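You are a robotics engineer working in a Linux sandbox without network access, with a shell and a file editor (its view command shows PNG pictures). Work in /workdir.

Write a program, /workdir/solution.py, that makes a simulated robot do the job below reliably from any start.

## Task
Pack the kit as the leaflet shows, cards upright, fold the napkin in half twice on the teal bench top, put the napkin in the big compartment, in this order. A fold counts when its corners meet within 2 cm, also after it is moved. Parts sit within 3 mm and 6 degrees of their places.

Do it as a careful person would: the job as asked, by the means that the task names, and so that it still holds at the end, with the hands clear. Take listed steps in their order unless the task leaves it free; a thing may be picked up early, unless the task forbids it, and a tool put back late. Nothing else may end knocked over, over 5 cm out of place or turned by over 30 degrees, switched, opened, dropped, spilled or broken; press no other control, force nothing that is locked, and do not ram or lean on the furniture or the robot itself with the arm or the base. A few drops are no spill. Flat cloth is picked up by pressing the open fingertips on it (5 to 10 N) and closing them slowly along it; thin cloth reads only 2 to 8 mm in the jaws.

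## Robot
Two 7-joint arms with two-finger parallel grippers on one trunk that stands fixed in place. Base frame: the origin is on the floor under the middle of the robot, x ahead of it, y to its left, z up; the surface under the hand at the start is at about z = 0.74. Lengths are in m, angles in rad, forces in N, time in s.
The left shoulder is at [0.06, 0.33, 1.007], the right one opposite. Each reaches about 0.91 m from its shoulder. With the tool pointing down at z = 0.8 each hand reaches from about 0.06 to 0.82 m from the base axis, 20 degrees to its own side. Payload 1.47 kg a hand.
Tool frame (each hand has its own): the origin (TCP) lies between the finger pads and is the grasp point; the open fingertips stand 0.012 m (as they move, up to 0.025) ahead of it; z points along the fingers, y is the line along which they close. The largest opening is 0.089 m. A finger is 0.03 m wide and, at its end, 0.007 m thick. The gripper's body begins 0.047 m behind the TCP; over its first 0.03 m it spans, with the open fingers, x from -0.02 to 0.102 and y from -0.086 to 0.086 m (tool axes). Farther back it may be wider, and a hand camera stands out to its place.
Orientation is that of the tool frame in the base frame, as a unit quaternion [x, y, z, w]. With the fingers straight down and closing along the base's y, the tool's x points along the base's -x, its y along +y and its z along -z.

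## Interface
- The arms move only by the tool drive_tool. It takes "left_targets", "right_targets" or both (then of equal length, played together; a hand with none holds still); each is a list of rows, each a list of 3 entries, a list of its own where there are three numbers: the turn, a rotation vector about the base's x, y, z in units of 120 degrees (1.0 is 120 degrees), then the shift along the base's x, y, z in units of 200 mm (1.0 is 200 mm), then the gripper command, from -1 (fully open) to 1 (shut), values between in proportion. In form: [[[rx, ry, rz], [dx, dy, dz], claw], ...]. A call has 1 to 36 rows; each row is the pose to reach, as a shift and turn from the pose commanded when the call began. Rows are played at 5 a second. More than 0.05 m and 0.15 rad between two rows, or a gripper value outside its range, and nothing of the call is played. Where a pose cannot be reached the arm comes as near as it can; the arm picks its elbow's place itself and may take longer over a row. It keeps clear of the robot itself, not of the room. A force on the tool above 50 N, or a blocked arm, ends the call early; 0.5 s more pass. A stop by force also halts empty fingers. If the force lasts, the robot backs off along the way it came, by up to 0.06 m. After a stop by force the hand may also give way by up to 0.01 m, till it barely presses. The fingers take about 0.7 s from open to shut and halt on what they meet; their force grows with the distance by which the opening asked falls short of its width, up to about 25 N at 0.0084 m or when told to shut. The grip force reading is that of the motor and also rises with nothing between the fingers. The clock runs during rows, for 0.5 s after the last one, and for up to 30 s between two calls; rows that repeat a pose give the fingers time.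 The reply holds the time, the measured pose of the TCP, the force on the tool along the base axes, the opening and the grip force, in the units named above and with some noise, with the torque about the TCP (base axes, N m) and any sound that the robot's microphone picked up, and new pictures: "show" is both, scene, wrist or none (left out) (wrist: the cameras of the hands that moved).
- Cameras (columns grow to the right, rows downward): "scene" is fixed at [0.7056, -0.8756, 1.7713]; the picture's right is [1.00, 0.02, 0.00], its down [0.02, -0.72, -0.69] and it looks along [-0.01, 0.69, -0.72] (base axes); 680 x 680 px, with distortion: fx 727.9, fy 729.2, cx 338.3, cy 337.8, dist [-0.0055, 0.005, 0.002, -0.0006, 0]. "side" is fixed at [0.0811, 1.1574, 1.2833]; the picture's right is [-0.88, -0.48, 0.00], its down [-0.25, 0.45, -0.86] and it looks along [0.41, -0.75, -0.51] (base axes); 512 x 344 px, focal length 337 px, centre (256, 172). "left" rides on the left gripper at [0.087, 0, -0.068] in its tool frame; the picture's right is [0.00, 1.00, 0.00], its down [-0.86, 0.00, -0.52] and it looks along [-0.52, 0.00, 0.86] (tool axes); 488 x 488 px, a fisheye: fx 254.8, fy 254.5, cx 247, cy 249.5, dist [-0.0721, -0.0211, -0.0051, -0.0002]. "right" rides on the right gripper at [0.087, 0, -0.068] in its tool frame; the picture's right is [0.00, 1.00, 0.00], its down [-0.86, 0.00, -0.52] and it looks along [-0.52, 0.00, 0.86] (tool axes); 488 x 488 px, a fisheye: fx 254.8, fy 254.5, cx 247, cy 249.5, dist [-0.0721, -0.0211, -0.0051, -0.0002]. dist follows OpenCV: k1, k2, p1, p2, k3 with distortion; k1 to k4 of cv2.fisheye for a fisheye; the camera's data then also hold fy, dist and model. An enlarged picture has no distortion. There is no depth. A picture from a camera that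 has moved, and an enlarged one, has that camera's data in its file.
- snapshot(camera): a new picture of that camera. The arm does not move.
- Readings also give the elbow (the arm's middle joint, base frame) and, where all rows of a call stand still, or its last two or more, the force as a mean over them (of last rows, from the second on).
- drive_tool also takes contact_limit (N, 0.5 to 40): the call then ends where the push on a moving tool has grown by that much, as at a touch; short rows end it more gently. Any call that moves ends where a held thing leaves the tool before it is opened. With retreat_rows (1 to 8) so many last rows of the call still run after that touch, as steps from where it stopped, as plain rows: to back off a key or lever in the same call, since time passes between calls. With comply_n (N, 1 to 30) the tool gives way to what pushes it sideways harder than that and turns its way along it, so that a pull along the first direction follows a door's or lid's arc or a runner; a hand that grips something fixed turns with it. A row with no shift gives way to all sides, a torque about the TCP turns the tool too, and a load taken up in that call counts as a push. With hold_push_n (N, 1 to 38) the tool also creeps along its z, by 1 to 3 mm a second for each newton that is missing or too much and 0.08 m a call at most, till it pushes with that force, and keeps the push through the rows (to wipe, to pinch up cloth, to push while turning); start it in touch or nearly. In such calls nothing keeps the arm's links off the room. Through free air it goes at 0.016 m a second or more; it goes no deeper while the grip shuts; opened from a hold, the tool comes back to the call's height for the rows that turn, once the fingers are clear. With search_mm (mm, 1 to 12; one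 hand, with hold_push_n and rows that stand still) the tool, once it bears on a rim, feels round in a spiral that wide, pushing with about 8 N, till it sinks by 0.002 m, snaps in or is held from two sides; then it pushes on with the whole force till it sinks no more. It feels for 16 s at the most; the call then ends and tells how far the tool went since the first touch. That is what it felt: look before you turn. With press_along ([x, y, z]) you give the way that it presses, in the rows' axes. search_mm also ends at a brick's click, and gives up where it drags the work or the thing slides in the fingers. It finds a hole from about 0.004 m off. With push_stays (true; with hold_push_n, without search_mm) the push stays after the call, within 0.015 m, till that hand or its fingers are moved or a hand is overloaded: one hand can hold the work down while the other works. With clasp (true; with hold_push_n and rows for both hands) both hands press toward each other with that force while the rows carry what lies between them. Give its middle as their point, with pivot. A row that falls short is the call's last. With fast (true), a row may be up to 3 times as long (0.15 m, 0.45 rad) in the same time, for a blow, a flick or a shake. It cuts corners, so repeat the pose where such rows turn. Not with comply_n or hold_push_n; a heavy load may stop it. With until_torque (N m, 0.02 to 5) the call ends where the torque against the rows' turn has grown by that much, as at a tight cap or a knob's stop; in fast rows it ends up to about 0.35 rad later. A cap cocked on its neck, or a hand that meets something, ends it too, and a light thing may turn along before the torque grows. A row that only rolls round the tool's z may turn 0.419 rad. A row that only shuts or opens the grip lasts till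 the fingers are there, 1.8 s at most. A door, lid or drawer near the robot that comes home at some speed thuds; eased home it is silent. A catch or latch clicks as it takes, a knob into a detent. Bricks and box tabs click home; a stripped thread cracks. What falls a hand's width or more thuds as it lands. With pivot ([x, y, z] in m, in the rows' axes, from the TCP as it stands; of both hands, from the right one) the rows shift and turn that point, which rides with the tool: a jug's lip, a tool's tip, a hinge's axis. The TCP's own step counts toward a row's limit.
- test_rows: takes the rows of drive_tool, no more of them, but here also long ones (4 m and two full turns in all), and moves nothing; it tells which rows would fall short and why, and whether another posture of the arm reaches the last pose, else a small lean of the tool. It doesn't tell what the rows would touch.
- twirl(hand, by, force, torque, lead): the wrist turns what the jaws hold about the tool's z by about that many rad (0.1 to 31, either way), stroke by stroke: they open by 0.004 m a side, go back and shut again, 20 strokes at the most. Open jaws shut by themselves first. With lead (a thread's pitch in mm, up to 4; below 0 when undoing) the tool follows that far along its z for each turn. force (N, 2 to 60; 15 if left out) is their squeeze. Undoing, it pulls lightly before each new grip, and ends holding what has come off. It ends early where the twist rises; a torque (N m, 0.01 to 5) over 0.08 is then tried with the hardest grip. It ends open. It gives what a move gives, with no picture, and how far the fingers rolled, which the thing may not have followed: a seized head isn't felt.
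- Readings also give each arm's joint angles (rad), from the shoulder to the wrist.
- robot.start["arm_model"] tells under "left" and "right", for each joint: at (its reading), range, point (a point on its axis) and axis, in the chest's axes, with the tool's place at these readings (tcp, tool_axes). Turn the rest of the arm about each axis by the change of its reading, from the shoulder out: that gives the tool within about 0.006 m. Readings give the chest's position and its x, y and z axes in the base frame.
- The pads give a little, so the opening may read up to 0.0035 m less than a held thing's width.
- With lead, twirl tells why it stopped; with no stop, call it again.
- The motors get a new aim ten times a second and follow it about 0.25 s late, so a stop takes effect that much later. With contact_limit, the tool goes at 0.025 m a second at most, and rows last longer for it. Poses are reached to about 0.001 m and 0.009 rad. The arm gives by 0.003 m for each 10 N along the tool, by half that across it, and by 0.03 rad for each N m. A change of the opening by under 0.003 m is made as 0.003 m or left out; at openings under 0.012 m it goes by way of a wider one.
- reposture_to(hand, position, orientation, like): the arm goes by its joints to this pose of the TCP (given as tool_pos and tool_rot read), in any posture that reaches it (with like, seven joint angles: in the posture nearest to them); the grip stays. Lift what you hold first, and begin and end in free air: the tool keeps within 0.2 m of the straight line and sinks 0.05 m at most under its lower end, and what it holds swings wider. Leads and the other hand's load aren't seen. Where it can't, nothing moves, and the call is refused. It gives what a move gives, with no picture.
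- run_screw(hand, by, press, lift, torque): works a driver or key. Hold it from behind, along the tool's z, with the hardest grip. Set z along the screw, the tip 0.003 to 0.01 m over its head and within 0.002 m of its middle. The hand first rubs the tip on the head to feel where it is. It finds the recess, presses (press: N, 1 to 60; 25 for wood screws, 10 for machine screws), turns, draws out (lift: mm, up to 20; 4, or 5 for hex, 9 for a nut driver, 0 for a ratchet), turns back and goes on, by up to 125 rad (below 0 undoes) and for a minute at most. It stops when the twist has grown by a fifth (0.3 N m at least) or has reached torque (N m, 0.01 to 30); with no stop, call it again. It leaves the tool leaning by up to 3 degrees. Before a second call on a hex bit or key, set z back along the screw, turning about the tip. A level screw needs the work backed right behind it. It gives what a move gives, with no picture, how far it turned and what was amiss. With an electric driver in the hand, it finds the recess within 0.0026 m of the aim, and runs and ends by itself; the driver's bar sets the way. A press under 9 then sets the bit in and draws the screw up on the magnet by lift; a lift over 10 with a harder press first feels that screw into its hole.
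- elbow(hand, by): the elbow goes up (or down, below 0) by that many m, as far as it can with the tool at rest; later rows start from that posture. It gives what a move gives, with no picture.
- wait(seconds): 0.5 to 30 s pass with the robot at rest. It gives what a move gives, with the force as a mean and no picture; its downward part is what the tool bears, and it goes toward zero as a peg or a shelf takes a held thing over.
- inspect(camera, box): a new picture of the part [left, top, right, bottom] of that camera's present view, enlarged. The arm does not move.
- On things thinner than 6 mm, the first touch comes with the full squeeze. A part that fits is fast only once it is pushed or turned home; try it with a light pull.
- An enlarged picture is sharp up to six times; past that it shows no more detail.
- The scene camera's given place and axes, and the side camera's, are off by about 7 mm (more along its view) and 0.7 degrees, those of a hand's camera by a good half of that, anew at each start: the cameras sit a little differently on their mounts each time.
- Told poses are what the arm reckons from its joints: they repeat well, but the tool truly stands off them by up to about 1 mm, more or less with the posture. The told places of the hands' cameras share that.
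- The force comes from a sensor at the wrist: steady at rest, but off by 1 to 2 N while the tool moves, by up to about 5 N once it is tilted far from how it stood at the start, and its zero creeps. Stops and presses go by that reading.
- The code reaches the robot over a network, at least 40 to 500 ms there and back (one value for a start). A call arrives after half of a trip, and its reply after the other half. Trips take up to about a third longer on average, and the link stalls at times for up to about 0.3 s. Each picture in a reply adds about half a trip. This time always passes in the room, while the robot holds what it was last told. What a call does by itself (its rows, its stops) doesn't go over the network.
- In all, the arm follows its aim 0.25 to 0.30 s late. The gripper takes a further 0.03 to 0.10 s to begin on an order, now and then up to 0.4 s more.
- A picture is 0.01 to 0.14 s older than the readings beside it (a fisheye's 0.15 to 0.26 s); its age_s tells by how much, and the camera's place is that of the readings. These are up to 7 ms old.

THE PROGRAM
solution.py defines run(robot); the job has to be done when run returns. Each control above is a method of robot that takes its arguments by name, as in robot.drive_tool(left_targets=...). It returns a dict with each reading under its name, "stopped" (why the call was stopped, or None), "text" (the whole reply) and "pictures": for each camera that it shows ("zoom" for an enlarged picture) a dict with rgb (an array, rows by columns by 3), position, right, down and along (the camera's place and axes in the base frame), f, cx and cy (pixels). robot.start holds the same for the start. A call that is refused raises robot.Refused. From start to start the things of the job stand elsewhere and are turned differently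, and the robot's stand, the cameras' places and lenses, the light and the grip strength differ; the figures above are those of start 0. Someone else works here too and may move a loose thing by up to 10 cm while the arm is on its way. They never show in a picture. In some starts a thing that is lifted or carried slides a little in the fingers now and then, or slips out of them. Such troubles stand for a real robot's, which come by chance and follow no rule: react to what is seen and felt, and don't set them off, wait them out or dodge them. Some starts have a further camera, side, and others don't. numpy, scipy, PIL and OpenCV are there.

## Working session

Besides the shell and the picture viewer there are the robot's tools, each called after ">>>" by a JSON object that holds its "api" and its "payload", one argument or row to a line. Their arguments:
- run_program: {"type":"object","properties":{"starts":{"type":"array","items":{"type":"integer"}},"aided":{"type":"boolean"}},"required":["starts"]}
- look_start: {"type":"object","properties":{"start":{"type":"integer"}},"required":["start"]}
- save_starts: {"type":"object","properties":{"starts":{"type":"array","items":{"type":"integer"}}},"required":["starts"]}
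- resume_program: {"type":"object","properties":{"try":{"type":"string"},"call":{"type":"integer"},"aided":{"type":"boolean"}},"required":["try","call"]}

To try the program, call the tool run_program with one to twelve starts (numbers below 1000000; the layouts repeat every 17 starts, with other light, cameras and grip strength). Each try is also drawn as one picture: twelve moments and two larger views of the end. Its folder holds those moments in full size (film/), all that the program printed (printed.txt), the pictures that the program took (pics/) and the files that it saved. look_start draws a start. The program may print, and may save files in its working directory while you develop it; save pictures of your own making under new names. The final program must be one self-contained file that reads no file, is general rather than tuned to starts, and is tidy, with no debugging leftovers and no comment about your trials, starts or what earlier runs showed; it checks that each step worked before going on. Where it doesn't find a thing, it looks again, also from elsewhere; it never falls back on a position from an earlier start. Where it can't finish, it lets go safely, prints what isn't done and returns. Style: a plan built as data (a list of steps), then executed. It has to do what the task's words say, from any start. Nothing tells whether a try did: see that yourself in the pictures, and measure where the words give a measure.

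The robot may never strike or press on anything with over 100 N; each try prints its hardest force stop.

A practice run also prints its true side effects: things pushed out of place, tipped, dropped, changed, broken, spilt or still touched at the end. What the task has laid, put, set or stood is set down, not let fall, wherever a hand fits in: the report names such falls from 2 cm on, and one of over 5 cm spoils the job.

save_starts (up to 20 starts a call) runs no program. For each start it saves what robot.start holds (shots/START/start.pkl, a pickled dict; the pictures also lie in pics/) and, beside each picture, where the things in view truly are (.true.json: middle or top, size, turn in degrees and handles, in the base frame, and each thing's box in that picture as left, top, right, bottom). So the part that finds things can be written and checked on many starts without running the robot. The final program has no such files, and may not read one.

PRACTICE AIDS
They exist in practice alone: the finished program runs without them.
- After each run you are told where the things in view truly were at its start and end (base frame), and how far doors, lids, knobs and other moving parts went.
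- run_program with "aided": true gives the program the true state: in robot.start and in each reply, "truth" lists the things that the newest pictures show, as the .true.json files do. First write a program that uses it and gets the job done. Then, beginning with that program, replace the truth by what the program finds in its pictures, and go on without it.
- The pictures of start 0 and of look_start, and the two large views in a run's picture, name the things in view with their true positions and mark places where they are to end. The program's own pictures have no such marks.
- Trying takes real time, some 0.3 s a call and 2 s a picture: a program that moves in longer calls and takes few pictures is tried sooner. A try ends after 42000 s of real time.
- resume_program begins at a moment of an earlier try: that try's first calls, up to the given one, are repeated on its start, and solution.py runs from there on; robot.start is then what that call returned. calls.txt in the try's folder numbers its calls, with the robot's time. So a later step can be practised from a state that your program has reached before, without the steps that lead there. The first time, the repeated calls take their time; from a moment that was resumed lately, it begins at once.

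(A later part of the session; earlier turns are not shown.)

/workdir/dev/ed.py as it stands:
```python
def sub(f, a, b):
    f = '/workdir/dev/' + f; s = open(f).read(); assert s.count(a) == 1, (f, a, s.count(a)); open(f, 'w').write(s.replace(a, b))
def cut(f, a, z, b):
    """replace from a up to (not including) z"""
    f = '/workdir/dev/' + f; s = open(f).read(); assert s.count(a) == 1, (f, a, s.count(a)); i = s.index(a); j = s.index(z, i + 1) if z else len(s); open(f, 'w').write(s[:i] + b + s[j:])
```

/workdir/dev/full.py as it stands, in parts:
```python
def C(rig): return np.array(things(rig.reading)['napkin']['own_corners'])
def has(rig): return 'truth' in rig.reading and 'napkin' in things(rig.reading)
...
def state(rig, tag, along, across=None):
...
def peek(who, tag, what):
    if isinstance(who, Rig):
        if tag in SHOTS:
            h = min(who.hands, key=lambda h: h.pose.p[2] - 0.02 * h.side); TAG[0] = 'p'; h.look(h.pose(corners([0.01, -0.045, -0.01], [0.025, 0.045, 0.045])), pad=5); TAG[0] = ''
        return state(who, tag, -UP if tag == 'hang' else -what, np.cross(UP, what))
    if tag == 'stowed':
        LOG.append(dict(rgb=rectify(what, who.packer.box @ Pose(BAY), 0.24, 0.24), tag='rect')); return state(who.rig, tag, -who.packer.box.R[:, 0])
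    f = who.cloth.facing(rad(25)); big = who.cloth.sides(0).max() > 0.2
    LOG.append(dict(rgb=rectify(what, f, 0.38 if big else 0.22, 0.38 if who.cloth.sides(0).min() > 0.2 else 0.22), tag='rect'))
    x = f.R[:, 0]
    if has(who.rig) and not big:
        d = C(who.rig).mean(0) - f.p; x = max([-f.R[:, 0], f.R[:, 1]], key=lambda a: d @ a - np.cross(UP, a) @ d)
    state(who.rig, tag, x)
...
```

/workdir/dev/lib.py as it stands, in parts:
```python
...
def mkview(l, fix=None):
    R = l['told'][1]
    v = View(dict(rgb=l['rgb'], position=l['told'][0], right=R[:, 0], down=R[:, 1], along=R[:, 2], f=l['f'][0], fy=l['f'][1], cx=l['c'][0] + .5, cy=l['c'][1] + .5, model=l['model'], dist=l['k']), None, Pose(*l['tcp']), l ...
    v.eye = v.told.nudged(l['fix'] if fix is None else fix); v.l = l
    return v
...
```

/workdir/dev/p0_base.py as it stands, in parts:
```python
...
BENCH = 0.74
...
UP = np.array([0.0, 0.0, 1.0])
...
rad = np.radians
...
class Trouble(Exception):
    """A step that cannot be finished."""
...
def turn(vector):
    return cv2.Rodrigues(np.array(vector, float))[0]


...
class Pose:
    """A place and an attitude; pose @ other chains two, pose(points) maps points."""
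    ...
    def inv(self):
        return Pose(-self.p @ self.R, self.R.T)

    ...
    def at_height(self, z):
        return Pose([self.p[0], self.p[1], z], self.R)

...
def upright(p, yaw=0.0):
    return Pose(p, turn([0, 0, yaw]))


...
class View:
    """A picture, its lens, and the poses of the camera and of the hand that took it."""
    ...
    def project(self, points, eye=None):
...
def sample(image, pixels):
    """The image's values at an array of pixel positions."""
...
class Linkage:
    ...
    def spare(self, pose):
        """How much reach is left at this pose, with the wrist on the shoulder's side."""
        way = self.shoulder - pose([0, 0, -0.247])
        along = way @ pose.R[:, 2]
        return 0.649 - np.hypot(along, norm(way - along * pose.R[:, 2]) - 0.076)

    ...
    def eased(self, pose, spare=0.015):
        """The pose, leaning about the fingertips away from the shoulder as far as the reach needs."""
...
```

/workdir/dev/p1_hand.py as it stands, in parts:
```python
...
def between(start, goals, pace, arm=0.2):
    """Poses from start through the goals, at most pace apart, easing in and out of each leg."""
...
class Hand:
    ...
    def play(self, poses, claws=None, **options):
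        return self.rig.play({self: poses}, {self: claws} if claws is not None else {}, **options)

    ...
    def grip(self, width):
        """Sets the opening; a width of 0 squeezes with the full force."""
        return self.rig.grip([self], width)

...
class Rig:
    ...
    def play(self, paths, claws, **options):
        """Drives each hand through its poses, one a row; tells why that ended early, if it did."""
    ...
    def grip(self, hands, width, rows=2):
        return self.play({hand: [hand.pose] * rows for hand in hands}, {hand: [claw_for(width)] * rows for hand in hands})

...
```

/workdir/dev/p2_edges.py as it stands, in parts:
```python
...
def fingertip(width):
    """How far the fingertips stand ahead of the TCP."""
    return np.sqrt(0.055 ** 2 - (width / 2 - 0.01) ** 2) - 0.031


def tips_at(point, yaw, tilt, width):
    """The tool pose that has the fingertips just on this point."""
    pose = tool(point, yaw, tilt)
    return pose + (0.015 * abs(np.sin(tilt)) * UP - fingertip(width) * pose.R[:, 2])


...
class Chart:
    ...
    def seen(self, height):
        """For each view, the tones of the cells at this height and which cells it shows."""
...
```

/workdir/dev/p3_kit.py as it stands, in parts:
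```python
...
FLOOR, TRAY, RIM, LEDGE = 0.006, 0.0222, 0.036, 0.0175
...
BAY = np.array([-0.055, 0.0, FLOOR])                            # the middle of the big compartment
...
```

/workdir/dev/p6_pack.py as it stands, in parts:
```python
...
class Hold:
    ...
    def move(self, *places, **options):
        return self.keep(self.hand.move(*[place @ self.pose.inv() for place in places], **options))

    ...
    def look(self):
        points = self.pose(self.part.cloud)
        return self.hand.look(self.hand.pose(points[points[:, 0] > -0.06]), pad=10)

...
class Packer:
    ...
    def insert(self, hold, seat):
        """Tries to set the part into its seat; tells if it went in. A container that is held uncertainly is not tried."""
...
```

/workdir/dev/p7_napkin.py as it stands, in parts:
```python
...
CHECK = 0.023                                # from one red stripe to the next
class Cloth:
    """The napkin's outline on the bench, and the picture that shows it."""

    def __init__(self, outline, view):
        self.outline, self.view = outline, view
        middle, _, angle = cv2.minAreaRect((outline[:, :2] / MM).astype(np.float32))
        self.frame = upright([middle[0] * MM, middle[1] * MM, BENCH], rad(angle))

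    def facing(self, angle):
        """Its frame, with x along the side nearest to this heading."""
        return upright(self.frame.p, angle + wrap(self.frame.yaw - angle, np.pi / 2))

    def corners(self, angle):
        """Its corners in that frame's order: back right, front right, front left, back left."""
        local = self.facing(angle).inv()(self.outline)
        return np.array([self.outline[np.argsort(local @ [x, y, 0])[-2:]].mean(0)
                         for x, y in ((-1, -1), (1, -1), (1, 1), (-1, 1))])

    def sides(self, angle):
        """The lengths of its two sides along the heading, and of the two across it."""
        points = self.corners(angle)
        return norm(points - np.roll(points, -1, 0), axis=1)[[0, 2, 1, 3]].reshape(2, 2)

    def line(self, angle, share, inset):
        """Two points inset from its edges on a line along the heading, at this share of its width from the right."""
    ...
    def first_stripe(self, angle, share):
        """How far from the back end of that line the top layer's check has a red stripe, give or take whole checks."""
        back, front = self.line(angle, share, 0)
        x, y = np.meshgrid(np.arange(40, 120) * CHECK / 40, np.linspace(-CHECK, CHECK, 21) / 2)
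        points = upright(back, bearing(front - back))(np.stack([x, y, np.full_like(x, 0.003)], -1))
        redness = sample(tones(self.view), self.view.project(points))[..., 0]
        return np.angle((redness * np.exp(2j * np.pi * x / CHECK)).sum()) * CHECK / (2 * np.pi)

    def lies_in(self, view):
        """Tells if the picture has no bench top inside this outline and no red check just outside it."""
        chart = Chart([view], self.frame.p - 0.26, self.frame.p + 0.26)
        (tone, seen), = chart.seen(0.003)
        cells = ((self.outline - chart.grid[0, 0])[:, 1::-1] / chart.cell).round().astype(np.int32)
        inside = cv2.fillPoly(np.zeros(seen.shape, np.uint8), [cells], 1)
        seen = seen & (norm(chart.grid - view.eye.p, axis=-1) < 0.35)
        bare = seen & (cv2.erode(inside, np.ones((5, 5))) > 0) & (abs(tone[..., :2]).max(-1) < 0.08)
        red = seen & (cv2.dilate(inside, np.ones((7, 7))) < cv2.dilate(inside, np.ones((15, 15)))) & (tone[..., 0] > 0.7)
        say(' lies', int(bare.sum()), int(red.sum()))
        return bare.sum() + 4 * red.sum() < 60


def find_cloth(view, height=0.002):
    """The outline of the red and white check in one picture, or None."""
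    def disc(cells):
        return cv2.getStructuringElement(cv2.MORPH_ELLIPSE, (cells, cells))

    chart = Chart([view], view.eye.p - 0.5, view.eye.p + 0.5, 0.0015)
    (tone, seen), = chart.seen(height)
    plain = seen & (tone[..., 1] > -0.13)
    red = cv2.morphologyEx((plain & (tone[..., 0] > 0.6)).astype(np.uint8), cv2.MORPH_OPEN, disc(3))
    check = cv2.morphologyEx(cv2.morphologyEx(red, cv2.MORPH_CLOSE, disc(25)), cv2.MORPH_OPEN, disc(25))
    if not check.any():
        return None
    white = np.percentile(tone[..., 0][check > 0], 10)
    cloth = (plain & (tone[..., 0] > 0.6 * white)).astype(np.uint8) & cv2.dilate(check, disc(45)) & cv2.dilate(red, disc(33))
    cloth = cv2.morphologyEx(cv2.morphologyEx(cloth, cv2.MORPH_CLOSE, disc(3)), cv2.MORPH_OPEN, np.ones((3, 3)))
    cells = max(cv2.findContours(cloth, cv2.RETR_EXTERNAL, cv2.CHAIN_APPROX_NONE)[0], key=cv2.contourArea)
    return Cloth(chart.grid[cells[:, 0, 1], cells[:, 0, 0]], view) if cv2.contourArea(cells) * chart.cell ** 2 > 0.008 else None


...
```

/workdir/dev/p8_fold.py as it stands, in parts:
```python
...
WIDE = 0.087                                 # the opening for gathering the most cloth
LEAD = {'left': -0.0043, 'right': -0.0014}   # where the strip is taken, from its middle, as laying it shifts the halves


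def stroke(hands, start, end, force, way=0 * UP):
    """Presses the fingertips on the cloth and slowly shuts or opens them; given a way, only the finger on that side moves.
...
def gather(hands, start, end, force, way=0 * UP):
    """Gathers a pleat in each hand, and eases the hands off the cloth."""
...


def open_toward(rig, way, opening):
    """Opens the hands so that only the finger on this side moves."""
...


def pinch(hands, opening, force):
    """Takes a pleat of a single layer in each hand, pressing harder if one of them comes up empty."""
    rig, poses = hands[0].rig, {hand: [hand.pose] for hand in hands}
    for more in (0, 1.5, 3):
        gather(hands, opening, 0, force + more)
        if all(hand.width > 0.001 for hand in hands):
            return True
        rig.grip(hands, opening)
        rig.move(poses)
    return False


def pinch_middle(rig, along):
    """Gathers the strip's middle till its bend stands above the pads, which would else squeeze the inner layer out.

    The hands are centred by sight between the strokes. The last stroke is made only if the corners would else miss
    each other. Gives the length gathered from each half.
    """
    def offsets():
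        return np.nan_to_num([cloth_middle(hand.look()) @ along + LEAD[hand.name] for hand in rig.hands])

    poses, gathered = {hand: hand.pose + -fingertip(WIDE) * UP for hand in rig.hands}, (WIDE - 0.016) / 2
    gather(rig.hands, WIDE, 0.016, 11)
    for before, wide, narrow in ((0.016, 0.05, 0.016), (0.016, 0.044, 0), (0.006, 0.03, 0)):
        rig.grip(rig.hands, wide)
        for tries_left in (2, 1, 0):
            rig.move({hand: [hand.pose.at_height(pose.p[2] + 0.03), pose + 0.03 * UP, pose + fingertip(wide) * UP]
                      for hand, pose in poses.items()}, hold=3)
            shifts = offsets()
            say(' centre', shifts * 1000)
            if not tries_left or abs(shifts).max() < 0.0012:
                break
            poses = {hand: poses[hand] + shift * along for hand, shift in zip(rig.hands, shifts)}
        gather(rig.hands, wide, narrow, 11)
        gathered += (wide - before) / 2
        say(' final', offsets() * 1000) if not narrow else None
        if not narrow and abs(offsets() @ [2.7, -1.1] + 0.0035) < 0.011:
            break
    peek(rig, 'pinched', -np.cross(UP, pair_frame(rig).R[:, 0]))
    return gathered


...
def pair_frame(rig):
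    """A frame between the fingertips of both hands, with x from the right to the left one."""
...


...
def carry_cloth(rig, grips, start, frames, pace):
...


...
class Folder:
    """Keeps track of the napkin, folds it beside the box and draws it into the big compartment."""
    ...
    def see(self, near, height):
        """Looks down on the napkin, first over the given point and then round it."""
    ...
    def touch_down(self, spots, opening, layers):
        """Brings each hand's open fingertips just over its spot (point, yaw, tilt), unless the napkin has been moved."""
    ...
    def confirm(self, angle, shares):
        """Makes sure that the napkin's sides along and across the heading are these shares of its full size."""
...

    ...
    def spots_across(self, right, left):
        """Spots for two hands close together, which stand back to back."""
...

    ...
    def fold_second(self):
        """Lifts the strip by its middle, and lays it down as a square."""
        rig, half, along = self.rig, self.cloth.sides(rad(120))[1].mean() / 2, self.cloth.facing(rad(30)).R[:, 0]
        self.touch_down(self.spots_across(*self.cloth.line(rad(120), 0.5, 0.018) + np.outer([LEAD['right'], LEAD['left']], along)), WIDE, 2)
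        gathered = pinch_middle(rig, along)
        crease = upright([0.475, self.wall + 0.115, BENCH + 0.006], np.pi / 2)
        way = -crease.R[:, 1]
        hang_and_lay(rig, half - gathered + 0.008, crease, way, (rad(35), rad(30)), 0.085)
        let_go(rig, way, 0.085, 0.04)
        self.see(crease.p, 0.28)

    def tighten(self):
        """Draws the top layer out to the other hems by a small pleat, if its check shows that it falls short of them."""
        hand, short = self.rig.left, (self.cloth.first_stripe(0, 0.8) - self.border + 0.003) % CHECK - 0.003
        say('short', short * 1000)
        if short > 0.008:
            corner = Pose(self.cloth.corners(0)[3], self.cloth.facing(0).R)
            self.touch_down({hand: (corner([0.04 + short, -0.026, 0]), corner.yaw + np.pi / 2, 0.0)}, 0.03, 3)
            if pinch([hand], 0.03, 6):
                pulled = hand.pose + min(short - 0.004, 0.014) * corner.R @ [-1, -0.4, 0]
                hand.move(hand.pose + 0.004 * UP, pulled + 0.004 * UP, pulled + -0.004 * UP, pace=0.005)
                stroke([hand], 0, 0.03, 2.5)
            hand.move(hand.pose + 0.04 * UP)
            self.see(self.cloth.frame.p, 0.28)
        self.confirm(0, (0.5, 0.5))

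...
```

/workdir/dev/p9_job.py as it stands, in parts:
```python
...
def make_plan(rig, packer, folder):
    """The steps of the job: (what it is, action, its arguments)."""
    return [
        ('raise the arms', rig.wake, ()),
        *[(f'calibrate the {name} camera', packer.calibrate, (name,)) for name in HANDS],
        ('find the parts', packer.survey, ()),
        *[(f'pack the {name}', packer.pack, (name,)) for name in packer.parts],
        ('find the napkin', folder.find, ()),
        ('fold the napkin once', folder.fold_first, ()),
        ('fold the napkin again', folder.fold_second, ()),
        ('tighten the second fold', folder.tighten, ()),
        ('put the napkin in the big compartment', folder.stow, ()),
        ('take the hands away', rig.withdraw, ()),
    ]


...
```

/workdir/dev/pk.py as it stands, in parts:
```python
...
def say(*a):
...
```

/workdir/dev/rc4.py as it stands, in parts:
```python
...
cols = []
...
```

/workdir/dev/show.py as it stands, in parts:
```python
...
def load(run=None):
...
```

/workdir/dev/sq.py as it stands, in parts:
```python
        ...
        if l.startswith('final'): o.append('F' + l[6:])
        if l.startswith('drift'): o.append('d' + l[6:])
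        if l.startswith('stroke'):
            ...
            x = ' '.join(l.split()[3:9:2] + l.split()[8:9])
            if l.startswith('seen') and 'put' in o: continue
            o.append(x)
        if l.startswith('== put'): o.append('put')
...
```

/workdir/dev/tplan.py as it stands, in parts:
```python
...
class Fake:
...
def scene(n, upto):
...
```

```bash
cd /workdir && cat > /tmp/t1.py <<'E'
import sys; sys.path.insert(0,'/workdir/dev')
from tplan import *
for n in range(17):
    rig, pk = scene(n, 0); f = Folder(rig, pk)
    def sp(x, roll=30, z=0.01, hand=rig.right):
        y = f.wall + 0.115 + 0.06 * hand.side
        t = tips_at(np.array([x, y, BENCH + z]), np.pi / 2 * hand.side, 0, 0); tip = np.array([x, y, BENCH + z])
        return hand.arm.spare(Pose(tip, turn([0, rad(roll), 0])) @ (t + -tip))
    print(n, pk.box.p[:2].round(3), round(f.wall, 3), [round(sp(x) * 1000) for x in (0.475, 0.5, 0.55, 0.6, 0.63)], 'left', [round(sp(x, hand=rig.left) * 1000) for x in (0.55, 0.63)])
E
python3 /tmp/t1.py
```

```text
0 [0.65 0.06] 0.185 [-72, -90, -126, -164, -188] left [89, 9]
1 [ 0.61 -0.  ] 0.12 [-27, -46, -85, -124, -149] left [88, 9]
2 [0.57 0.05] 0.176 [-66, -83, -120, -159, -182] left [89, 9]
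3 [ 0.51 -0.08] 0.042 [23, 2, -39, -81, -106] left [80, 1]
4 [ 0.63 -0.16] -0.043 [70, 49, 5, -40, -67] left [60, -17]
5 [ 0.57 -0.04] 0.097 [-12, -31, -71, -111, -136] left [87, 7]
6 [ 0.58 -0.06] 0.066 [8, -12, -53, -94, -119] left [83, 4]
7 [ 0.61 -0.04] 0.091 [-8, -28, -67, -108, -133] left [86, 7]
8 [ 0.64 -0.07] 0.051 [17, -3, -44, -86, -111] left [81, 2]
9 [ 0.63 -0.05] 0.069 [6, -14, -54, -95, -121] left [84, 5]
10 [ 0.58 -0.03] 0.096 [-12, -31, -70, -111, -136] left [87, 7]
11 [ 0.58 -0.14] -0.009 [52, 31, -12, -55, -82] left [69, -9]
12 [ 0.63 -0.05] 0.067 [7, -12, -53, -94, -119] left [83, 4]
13 [ 0.54 -0.04] 0.085 [-4, -24, -63, -104, -129] left [86, 6]
14 [ 0.6  -0.06] 0.066 [8, -12, -52, -94, -119] left [83, 4]
15 [ 0.62 -0.06] 0.059 [12, -8, -48, -90, -115] left [82, 3]
16 [ 0.62 -0.13] -0.004 [49, 28, -14, -58, -84] left [70, -8]
```

```bash
cd /workdir && cat > /tmp/t2.py <<'E'
import sys; sys.path.insert(0,'/workdir/dev')
from tplan import *
for n in range(17):
    v = View(Fake(n).start['pictures']['scene']); o = []
    for y in (-0.3, 0.0, 0.3):
        xs = np.arange(0.34, 0.0, -0.004); rgb = sample(v.rgb, v.project(np.array([[x, y, BENCH] for x in xs]))).astype(float)
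        teal = np.log(rgb[:, 1] + 2) - np.log(rgb[:, 0] + 2)
        o.append(round(xs[(teal < 0.5 * np.median(teal[:8])).argmax()], 3))
    print(n, o, end='; ')
E
python3 /tmp/t2.py; cat > /tmp/t3.py <<'E'
import sys; sys.path.insert(0,'/workdir/dev')
from lib import *
import re
for d in sorted(glob.glob('runs/08[89]_start*')):
    L = sum((pickle.load(open(f, 'rb')) for f in sorted(glob.glob(d + '/log*.pkl'))), [])
    S = [l for l in L if l['tag'] == 'see']
    first = [c for c in (find_cloth(mkview(l)) for l in S[:3]) if c][0]
    border = first.first_stripe(np.pi / 2, 0.5)
    v = mkview(S[-1]); c = find_cloth(v, FLOOR + 0.002); v.eye = v.eye + -FLOOR * UP
    t = [l for l in open(d + '/said.txt') if 'stowed' in l][-1].split()
    print(d[5:], round(border * 1000, 1), [round(((c.first_stripe(0, s) - border + 0.003) % CHECK - 0.003) * 1000, 1) for s in (0.5, 0.7, 0.8, 0.88)], t[4], t[6])
E
python3 /tmp/t3.py
```

```text
0 [np.float64(0.264), np.float64(0.232), np.float64(0.232)]; 1 [np.float64(0.308), np.float64(0.16), np.float64(0.156)]; 2 [np.float64(0.196), np.float64(0.196), np.float64(0.192)]; 3 [np.float64(0.16), np.float64(0.34), np.float64(0.144)]; 4 [np.float64(0.172), np.float64(0.34), np.float64(0.34)]; 5 [np.float64(0.184), np.float64(0.184), np.float64(0.06)]; 6 [np.float64(0.188), np.float64(0.188), np.float64(0.188)]; 7 [np.float64(0.196), np.float64(0.176), np.float64(0.176)]; 8 [np.float64(0.172), np.float64(0.268), np.float64(0.192)]; 9 [np.float64(0.212), np.float64(0.176), np.float64(0.168)]; 10 [np.float64(0.172), np.float64(0.116), np.float64(0.172)]; 11 [np.float64(0.188), np.float64(0.188), np.float64(0.196)]; 12 [np.float64(0.328), np.float64(0.276), np.float64(0.164)]; 13 [np.float64(0.312), np.float64(0.296), np.float64(0.18)]; 14 [np.float64(0.164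), np.float64(0.336), np.float64(0.172)]; 15 [np.float64(0.34), np.float64(0.328), np.float64(0.176)]; 16 [np.float64(0.152), np.float64(0.152), np.float64(0.148)]; 088_start50 9.3 [np.float64(1.6), np.float64(2.1), np.float64(2.3), np.float64(1.8)] [-2,-3,-4] [3,1,3]
088_start73 9.2 [np.float64(0.0), np.float64(-1.1), np.float64(-1.0), np.float64(-0.8)] [-16,-16,-17] [4,-5,-2]
088_start75 9.3 [np.float64(1.7), np.float64(1.4), np.float64(1.8), np.float64(-0.0)] [-2,-17,-19] [2,3,6]
088_start76 9.9 [np.float64(7.3), np.float64(7.0), np.float64(7.2), np.float64(7.1)] [6,5,4] [-4,9,12]
088_start77 9.7 [np.float64(9.7), np.float64(8.5), np.float64(8.4), np.float64(7.6)] [7,7,6] [-5,-6,-4]
088_start78 8.9 [np.float64(2.0), np.float64(0.4), np.float64(0.4), np.float64(0.7)] [-1,-1,-3] [3,-6,-2]
088_start79 9.6 [np.float64(6.6), np.float64(4.7), np.float64(5.1), np.float64(5.1)] [8,8,6] [-4,-15,-13]
088_start80 9.6 [np.float64(1.3), np.float64(-0.7), np.float64(-0.5), np.float64(-0.3)] [-5,-34,-37] [2,17,20]
089_start81 10.1 [np.float64(0.2), np.float64(-0.0), np.float64(-1.2), np.float64(-1.0)] [7,16,16] [-3,-10,-6]
089_start82 9.4 [np.float64(1.1), np.float64(3.7), np.float64(4.2), np.float64(3.4)] [2,-3,-6] [-4,-15,-13]
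089_start83 9.5 [np.float64(5.3), np.float64(9.3), np.float64(9.7), np.float64(10.5)] [10,10,9] [-3,-5,-4]
089_start84 8.8 [np.float64(5.0), np.float64(8.4), np.float64(9.8), np.float64(10.7)] [11,10,9] [-5,-5,-3]
089_start85 9.3 [np.float64(8.1), np.float64(11.9), np.float64(12.8), np.float64(12.9)] [12,12,10] [-4,-10,-9]
089_start86 9.0 [np.float64(7.6), np.float64(5.4), np.float64(6.1), np.float64(6.5)] [-2,9,-18] [-1,1,-4]
089_start87 9.4 [np.float64(5.4), np.float64(8.2), np.float64(7.9), np.float64(7.2)] [-14,9,-18] [5,-9,-8]
089_start88 10.1 [np.float64(4.2), np.float64(7.0), np.float64(7.4), np.float64(6.5)] [1,9,7] [2,-8,-2]
```

```bash
cd /workdir && python3 dev/rc4.py 330 "rect:-3,rect:-1" 089_start81 089_start85 089_start82
```

```text
(no output)
```

View /tmp/m1.png

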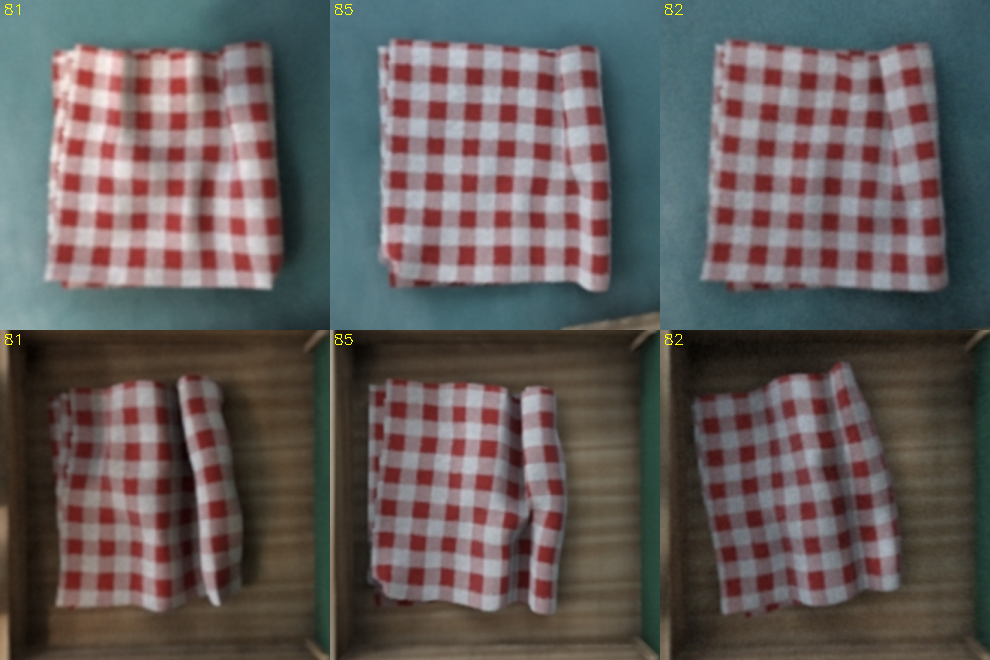

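```bash
cd /workdir && cat > /tmp/t4.py <<'E'
import sys; sys.path.insert(0,'/workdir/dev')
from lib import *
ims = []
for d in sys.argv[1:]:
    L = sum((pickle.load(open(f, 'rb')) for f in sorted(glob.glob('runs/' + d + '/log*.pkl'))), [])
    S = [l for l in L if l['tag'] == 'see']
    v = mkview(S[-1]); c = find_cloth(v, FLOOR + 0.002)
    px = v.project(c.outline + (FLOOR + 0.002) * UP); m = px.mean(0).astype(int)
    im = cv2.resize(v.rgb, None, fx=2, fy=2, interpolation=cv2.INTER_CUBIC)
    for p in px: cv2.circle(im, tuple((p * 2 + .5).round().astype(int)), 0, (0, 255, 0), -1)
    ims.append(im[max(0, 2 * m[1] - 200):, max(0, 2 * m[0] - 220):][:400, :440])
cv2.imwrite('/tmp/m1.png', np.hstack(ims)[..., ::-1])
E
python3 /tmp/t4.py 089_start81 089_start85 088_start77
```

```text
(no output)
```

View /tmp/m1.png

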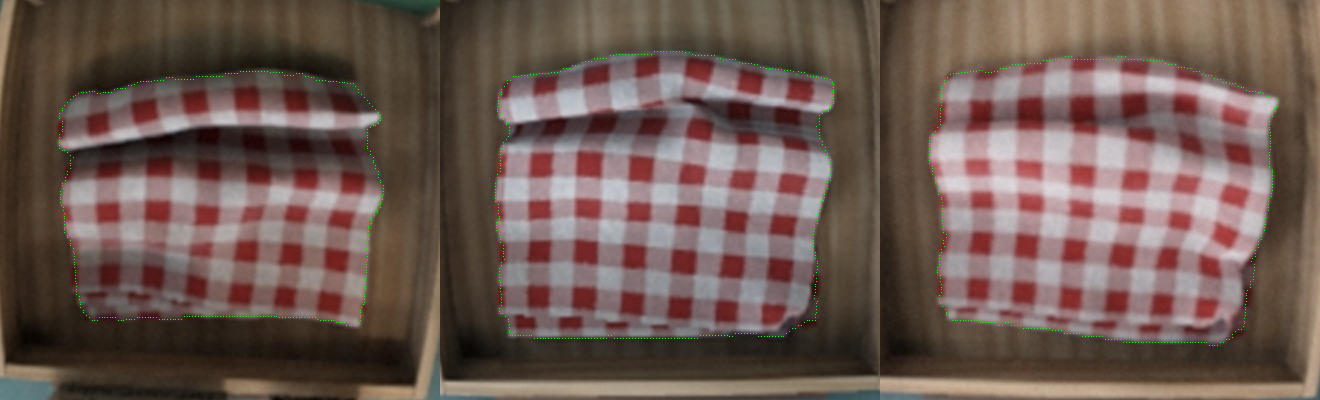

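```bash
cd /workdir && grep -n "HAND_LUMPS" -A8 dev/p5_plan.py | head -50; python3 dev/rc4.py 230 "p:-5,p:-4,p:-3,p:-2,p:-1" 088_start50 088_start73 088_start75 088_start77 088_start78 088_start79
```

```text
16:HAND_LUMPS = MM * np.array([[[-23, 0, -77], [23, 50, -47]], [[-31, 0, -110], [31, 56, -77]], [[-40, 0, -300], [40, 60, -110]],
17-                            [[-56, 0, -132], [0, 16, -85]], [[0, 0, -125], [108, 18, -50]]])
18-
19-
20-class Room:
21-    """What a hand has to keep clear of: the bench, the box and points on the things about."""
22-
23-    def __init__(self, box, points):
24-        self.box, self.points = box, points
--
40:                              [[-0.007, 0, -0.095], [0.007, outer + 0.045, -0.06]], *HAND_LUMPS]).transpose(1, 0, 2)
41-        local = pose.inv()(self.points)[:, None]
42-        local[..., 1] = abs(local[..., 1])
43-        hull = pose(np.where(corners([0, 0, 0], [1, 1, 1])[:, None], high, low * [1, 0, 1] - high * [0, 1, 0]).reshape(-1, 3))
44-        return (norm(np.maximum(0, np.maximum(low - local, local - high)), axis=-1).min(initial=1.0),
45-                (hull[:, 2] - self.ground(hull)).min())
46-
47-
48-class Stance:
```

View /tmp/m1.png

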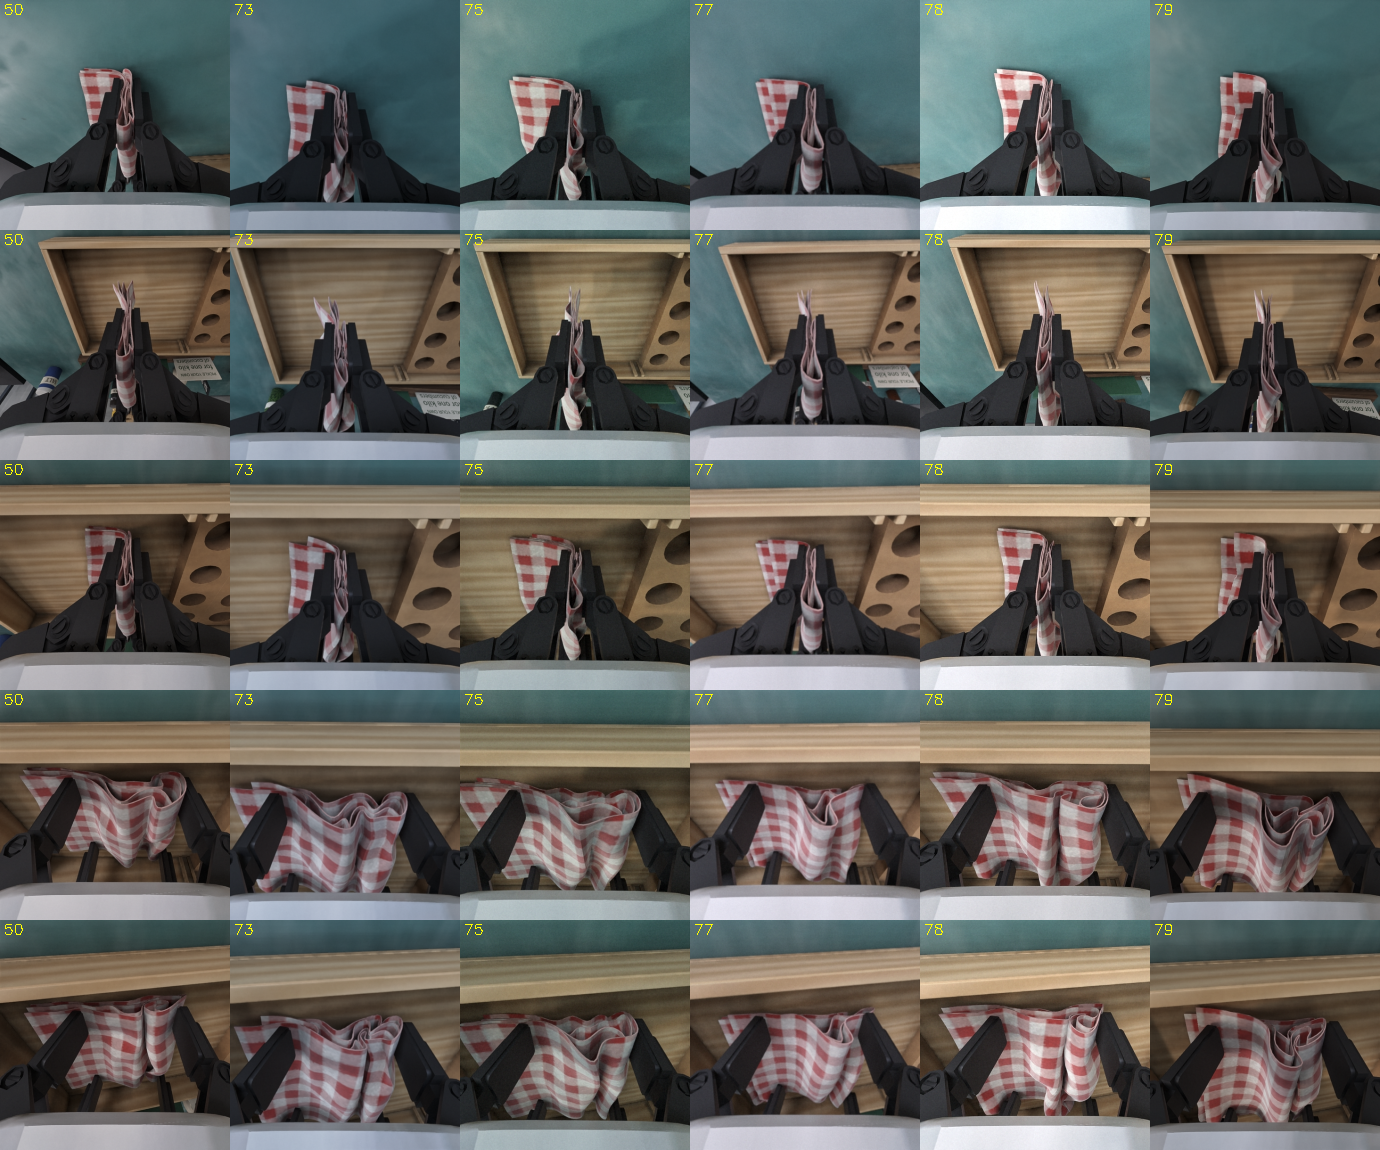

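```bash
cd /workdir && cp dev/p8_fold.py dev/old_fold9.py && cat > /tmp/e.py <<'E'
import sys; sys.path.insert(0, '/workdir/dev')
from ed import *
f = 'p8_fold.py'
cut(f, 'def pinch(hands', 'def pinch_middle', '''def pinch(hands, opening, force):
    """Takes a pleat of a single layer in each hand, pressing harder till none comes up empty; gives the force it took."""
    rig, poses = hands[0].rig, {hand: [hand.pose] for hand in hands}
    for more in (0, 1, 2, 3.5):
        gather(hands, opening, 0, force + more)
        if all(hand.width > 0.001 for hand in hands):
            return force + more
        rig.grip(hands, opening)
        rig.move(poses)
    return None


''')
sub(f, '''        crease = upright([0.475, self.wall + 0.115, BENCH + 0.006], np.pi / 2)''', '''        crease = upright([0.485 - self.wall / 4, self.wall + 0.115, BENCH + 0.006], np.pi / 2)''')
sub(f, '(rad(35), rad(30)), 0.085)', '(rad(35), rad(30)), crease.p[0] - 0.315)')
cut(f, '    def tighten(self)', None, '''    def tighten(self, allowed):
        """Draws the top layer out to the other hems by a small pleat, while its check shows that it falls short of them."""
        hand = self.rig.left
        for _ in range(3):
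            short = (self.cloth.first_stripe(0, 0.85) - self.border + 0.002) % CHECK - 0.002
            say('short', short * 1000)
            if short < allowed:
                break
            corner = Pose(self.cloth.corners(0)[3], self.cloth.facing(0).R)
            self.touch_down({hand: (corner([0.04 + short, -0.026, 0]), corner.yaw + np.pi / 2, 0.0)}, 0.026, 3)
            force = pinch([hand], 0.026, 4.5)
            if force:
                pulled = hand.pose + min(short, 0.012) * corner.R @ [-1, -0.4, 0]
                hand.move(hand.pose + 0.004 * UP, pulled + 0.004 * UP, pulled + -0.004 * UP, pace=0.005)
                stroke([hand], 0, 0.026, force)
            hand.move(hand.pose + 0.04 * UP)
            self.see(self.cloth.frame.p, 0.28)

    def stow(self):
        """Lifts the napkin by a tall pleat, stands that in the box, and spreads it."""
        self.confirm(0, (0.5, 0.5))
        rig, box = self.rig, self.packer.box
        shares = 1 - (0.04 + WIDE / 2) / self.cloth.sides(np.pi / 2)[1, ::-1, None]
        self.touch_down(self.spots_across(*self.cloth.line(np.pi / 2, shares, 0.02)), WIDE, 4)
        way = -pair_frame(rig).R[:, 1]
        poses = {hand: hand.pose + ((0.078 - WIDE) / 2 * way + (fingertip(0.078) - fingertip(WIDE)) * UP) for hand in rig.hands}
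        gather(rig.hands, WIDE, 0.018, 12, way)
        peek(rig, 'gathered', way)
        rig.move({hand: [hand.pose + 0.015 * UP] for hand in poses})
        open_toward(rig, way, 0.078)
        rig.move({hand: [pose + 0.015 * UP, pose] for hand, pose in poses.items()})
        gather(rig.hands, 0.078, 0, 7, way)
        peek(rig, 'pinched', way)
        frame = pair_frame(rig)
        landing = [box @ Pose([x, 0, FLOOR + z], turn([0, rad(lean), 0]) @ turn([0, 0, np.pi / 2])) for x, z, lean in LANDING]
        carry_cloth(rig, {hand: frame.inv() @ hand.pose for hand in rig.hands}, frame, [frame.at_height(landing[0].p[2]), *landing], 0.018)
        peek(rig, 'leg', box.R[:, 0])
        open_toward(rig, -box.R[:, 0], 0.018)
        stroke(rig.hands, 0.018, 0.085, 3, -box.R[:, 0])
        peek(rig, 'spread', box.R[:, 0])
        self.level = FLOOR

    def smooth(self):
        """Draws the napkin out flat in the box by its hems."""
        rig, box, back = self.rig, self.packer.box, -self.packer.box.R[:, 0]
        poses = {hand: hand.pose + (0.05 * back + (0.006 + fingertip(0) - fingertip(0.085)) * UP) for hand in rig.hands}
        rig.move({hand: [hand.pose + 0.045 * UP, pose + 0.03 * UP] for hand, pose in poses.items()}, pace=0.02)
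        rig.grip(rig.hands, 0.0135)
        rig.move({hand: [pose] for hand, pose in poses.items()}, pace=0.02)
        paths = {hand: [pose] * 6 + between(pose, [pose + 0.038 * back], 0.008) for hand, pose in poses.items()}
        rig.play(paths, {}, hold_push_n=3, press_along=[0, 0, -1])
        peek(rig, 'drawn', box.R[:, 0])
        rig.move({hand: [hand.arm.eased(hand.pose + 0.1 * UP)] for hand in rig.hands})
        self.see(box(BAY), 0.28)

    def confirm_stowed(self):
        box = self.packer.box
        peek(self, 'stowed', self.hand.look())
        say('sides', self.cloth.sides(box.yaw).ravel() * 1000)
        if abs(box.inv()(self.cloth.outline) - BAY)[:, :2].max() > 0.115 or self.cloth.sides(box.yaw).min() < 0.3 * self.size:
            raise Trouble('the napkin does not lie flat in the big compartment')
''')
sub(f, '''as laying it shifts the halves
''', '''as laying it shifts the halves
# The fingertips' way down into the box, along which the hems trail: x, height, and lean in degrees.
LANDING = ((-0.09, 0.128, 0), (-0.09, 0.07, 25), (-0.009, 0.022, 15), (0.018, 0.008, 0))
''')
f = 'p7_napkin.py'
sub(f, '''    """The napkin's outline on the bench, and the picture that shows it."""

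    def __init__(self, outline, view):
        self.outline, self.view = outline, view''', '''    """The napkin's outline, the height that it lies at over the bench, and the picture that shows it."""

    def __init__(self, outline, height, view):
        self.outline, self.height, self.view = outline, height, view''')
sub(f, 'np.full_like(x, 0.003)', 'np.full_like(x, self.height)')
sub(f, 'chart.seen(0.003)', 'chart.seen(self.height)')
sub(f, "    return Cloth(chart.grid[cells[:, 0, 1], cells[:, 0, 0]], view) if cv2.contourArea(cells) * chart.cell ** 2 > 0.008 else None",
 "    if cv2.contourArea(cells) * chart.cell ** 2 < 0.008:\n        return None\n    return Cloth(chart.grid[cells[:, 0, 1], cells[:, 0, 0]], height + 0.001, view)")
f = 'p9_job.py'
sub(f, '''folder.tighten, ()),
        ('put the napkin in the big compartment', folder.stow, ()),''', '''folder.tighten, (0.009,)),
        ('put the napkin in the big compartment', folder.stow, ()),
        ('smooth it there', folder.smooth, ()),
        ('tighten its fold there', folder.tighten, (0.012,)),
        ('see that it lies in the compartment', folder.confirm_stowed, ()),''')
sub('full.py', '''        return state(who, tag, -UP if''', '''        if tag == 'hang' and has(who):
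            d = (C(who) - pair_frame(who).p)[[1, 2, 3, 0]] * 1000; say('HANG fwd', (d @ what).round(), 'len', -d[:, 2].round(), 'z', round((pair_frame(who).p[2] - BENCH) * 1000))
        return state(who, tag, -UP if''')
sub('sq.py', '''            if l.startswith('seen') and 'put' in o: continue
''', '''            if l.startswith('stowed'): continue
''')
sub('sq.py', '''        if l.startswith('drift')''', '''        if l.startswith('short'): o.append('s' + str(round(float(l[6:]))))
        if l.startswith('drift')''')
E
python3 /tmp/e.py && ./b.sh dev/pk.py dev/full.py dev/nap_only.py
```

```text
(no output)
```

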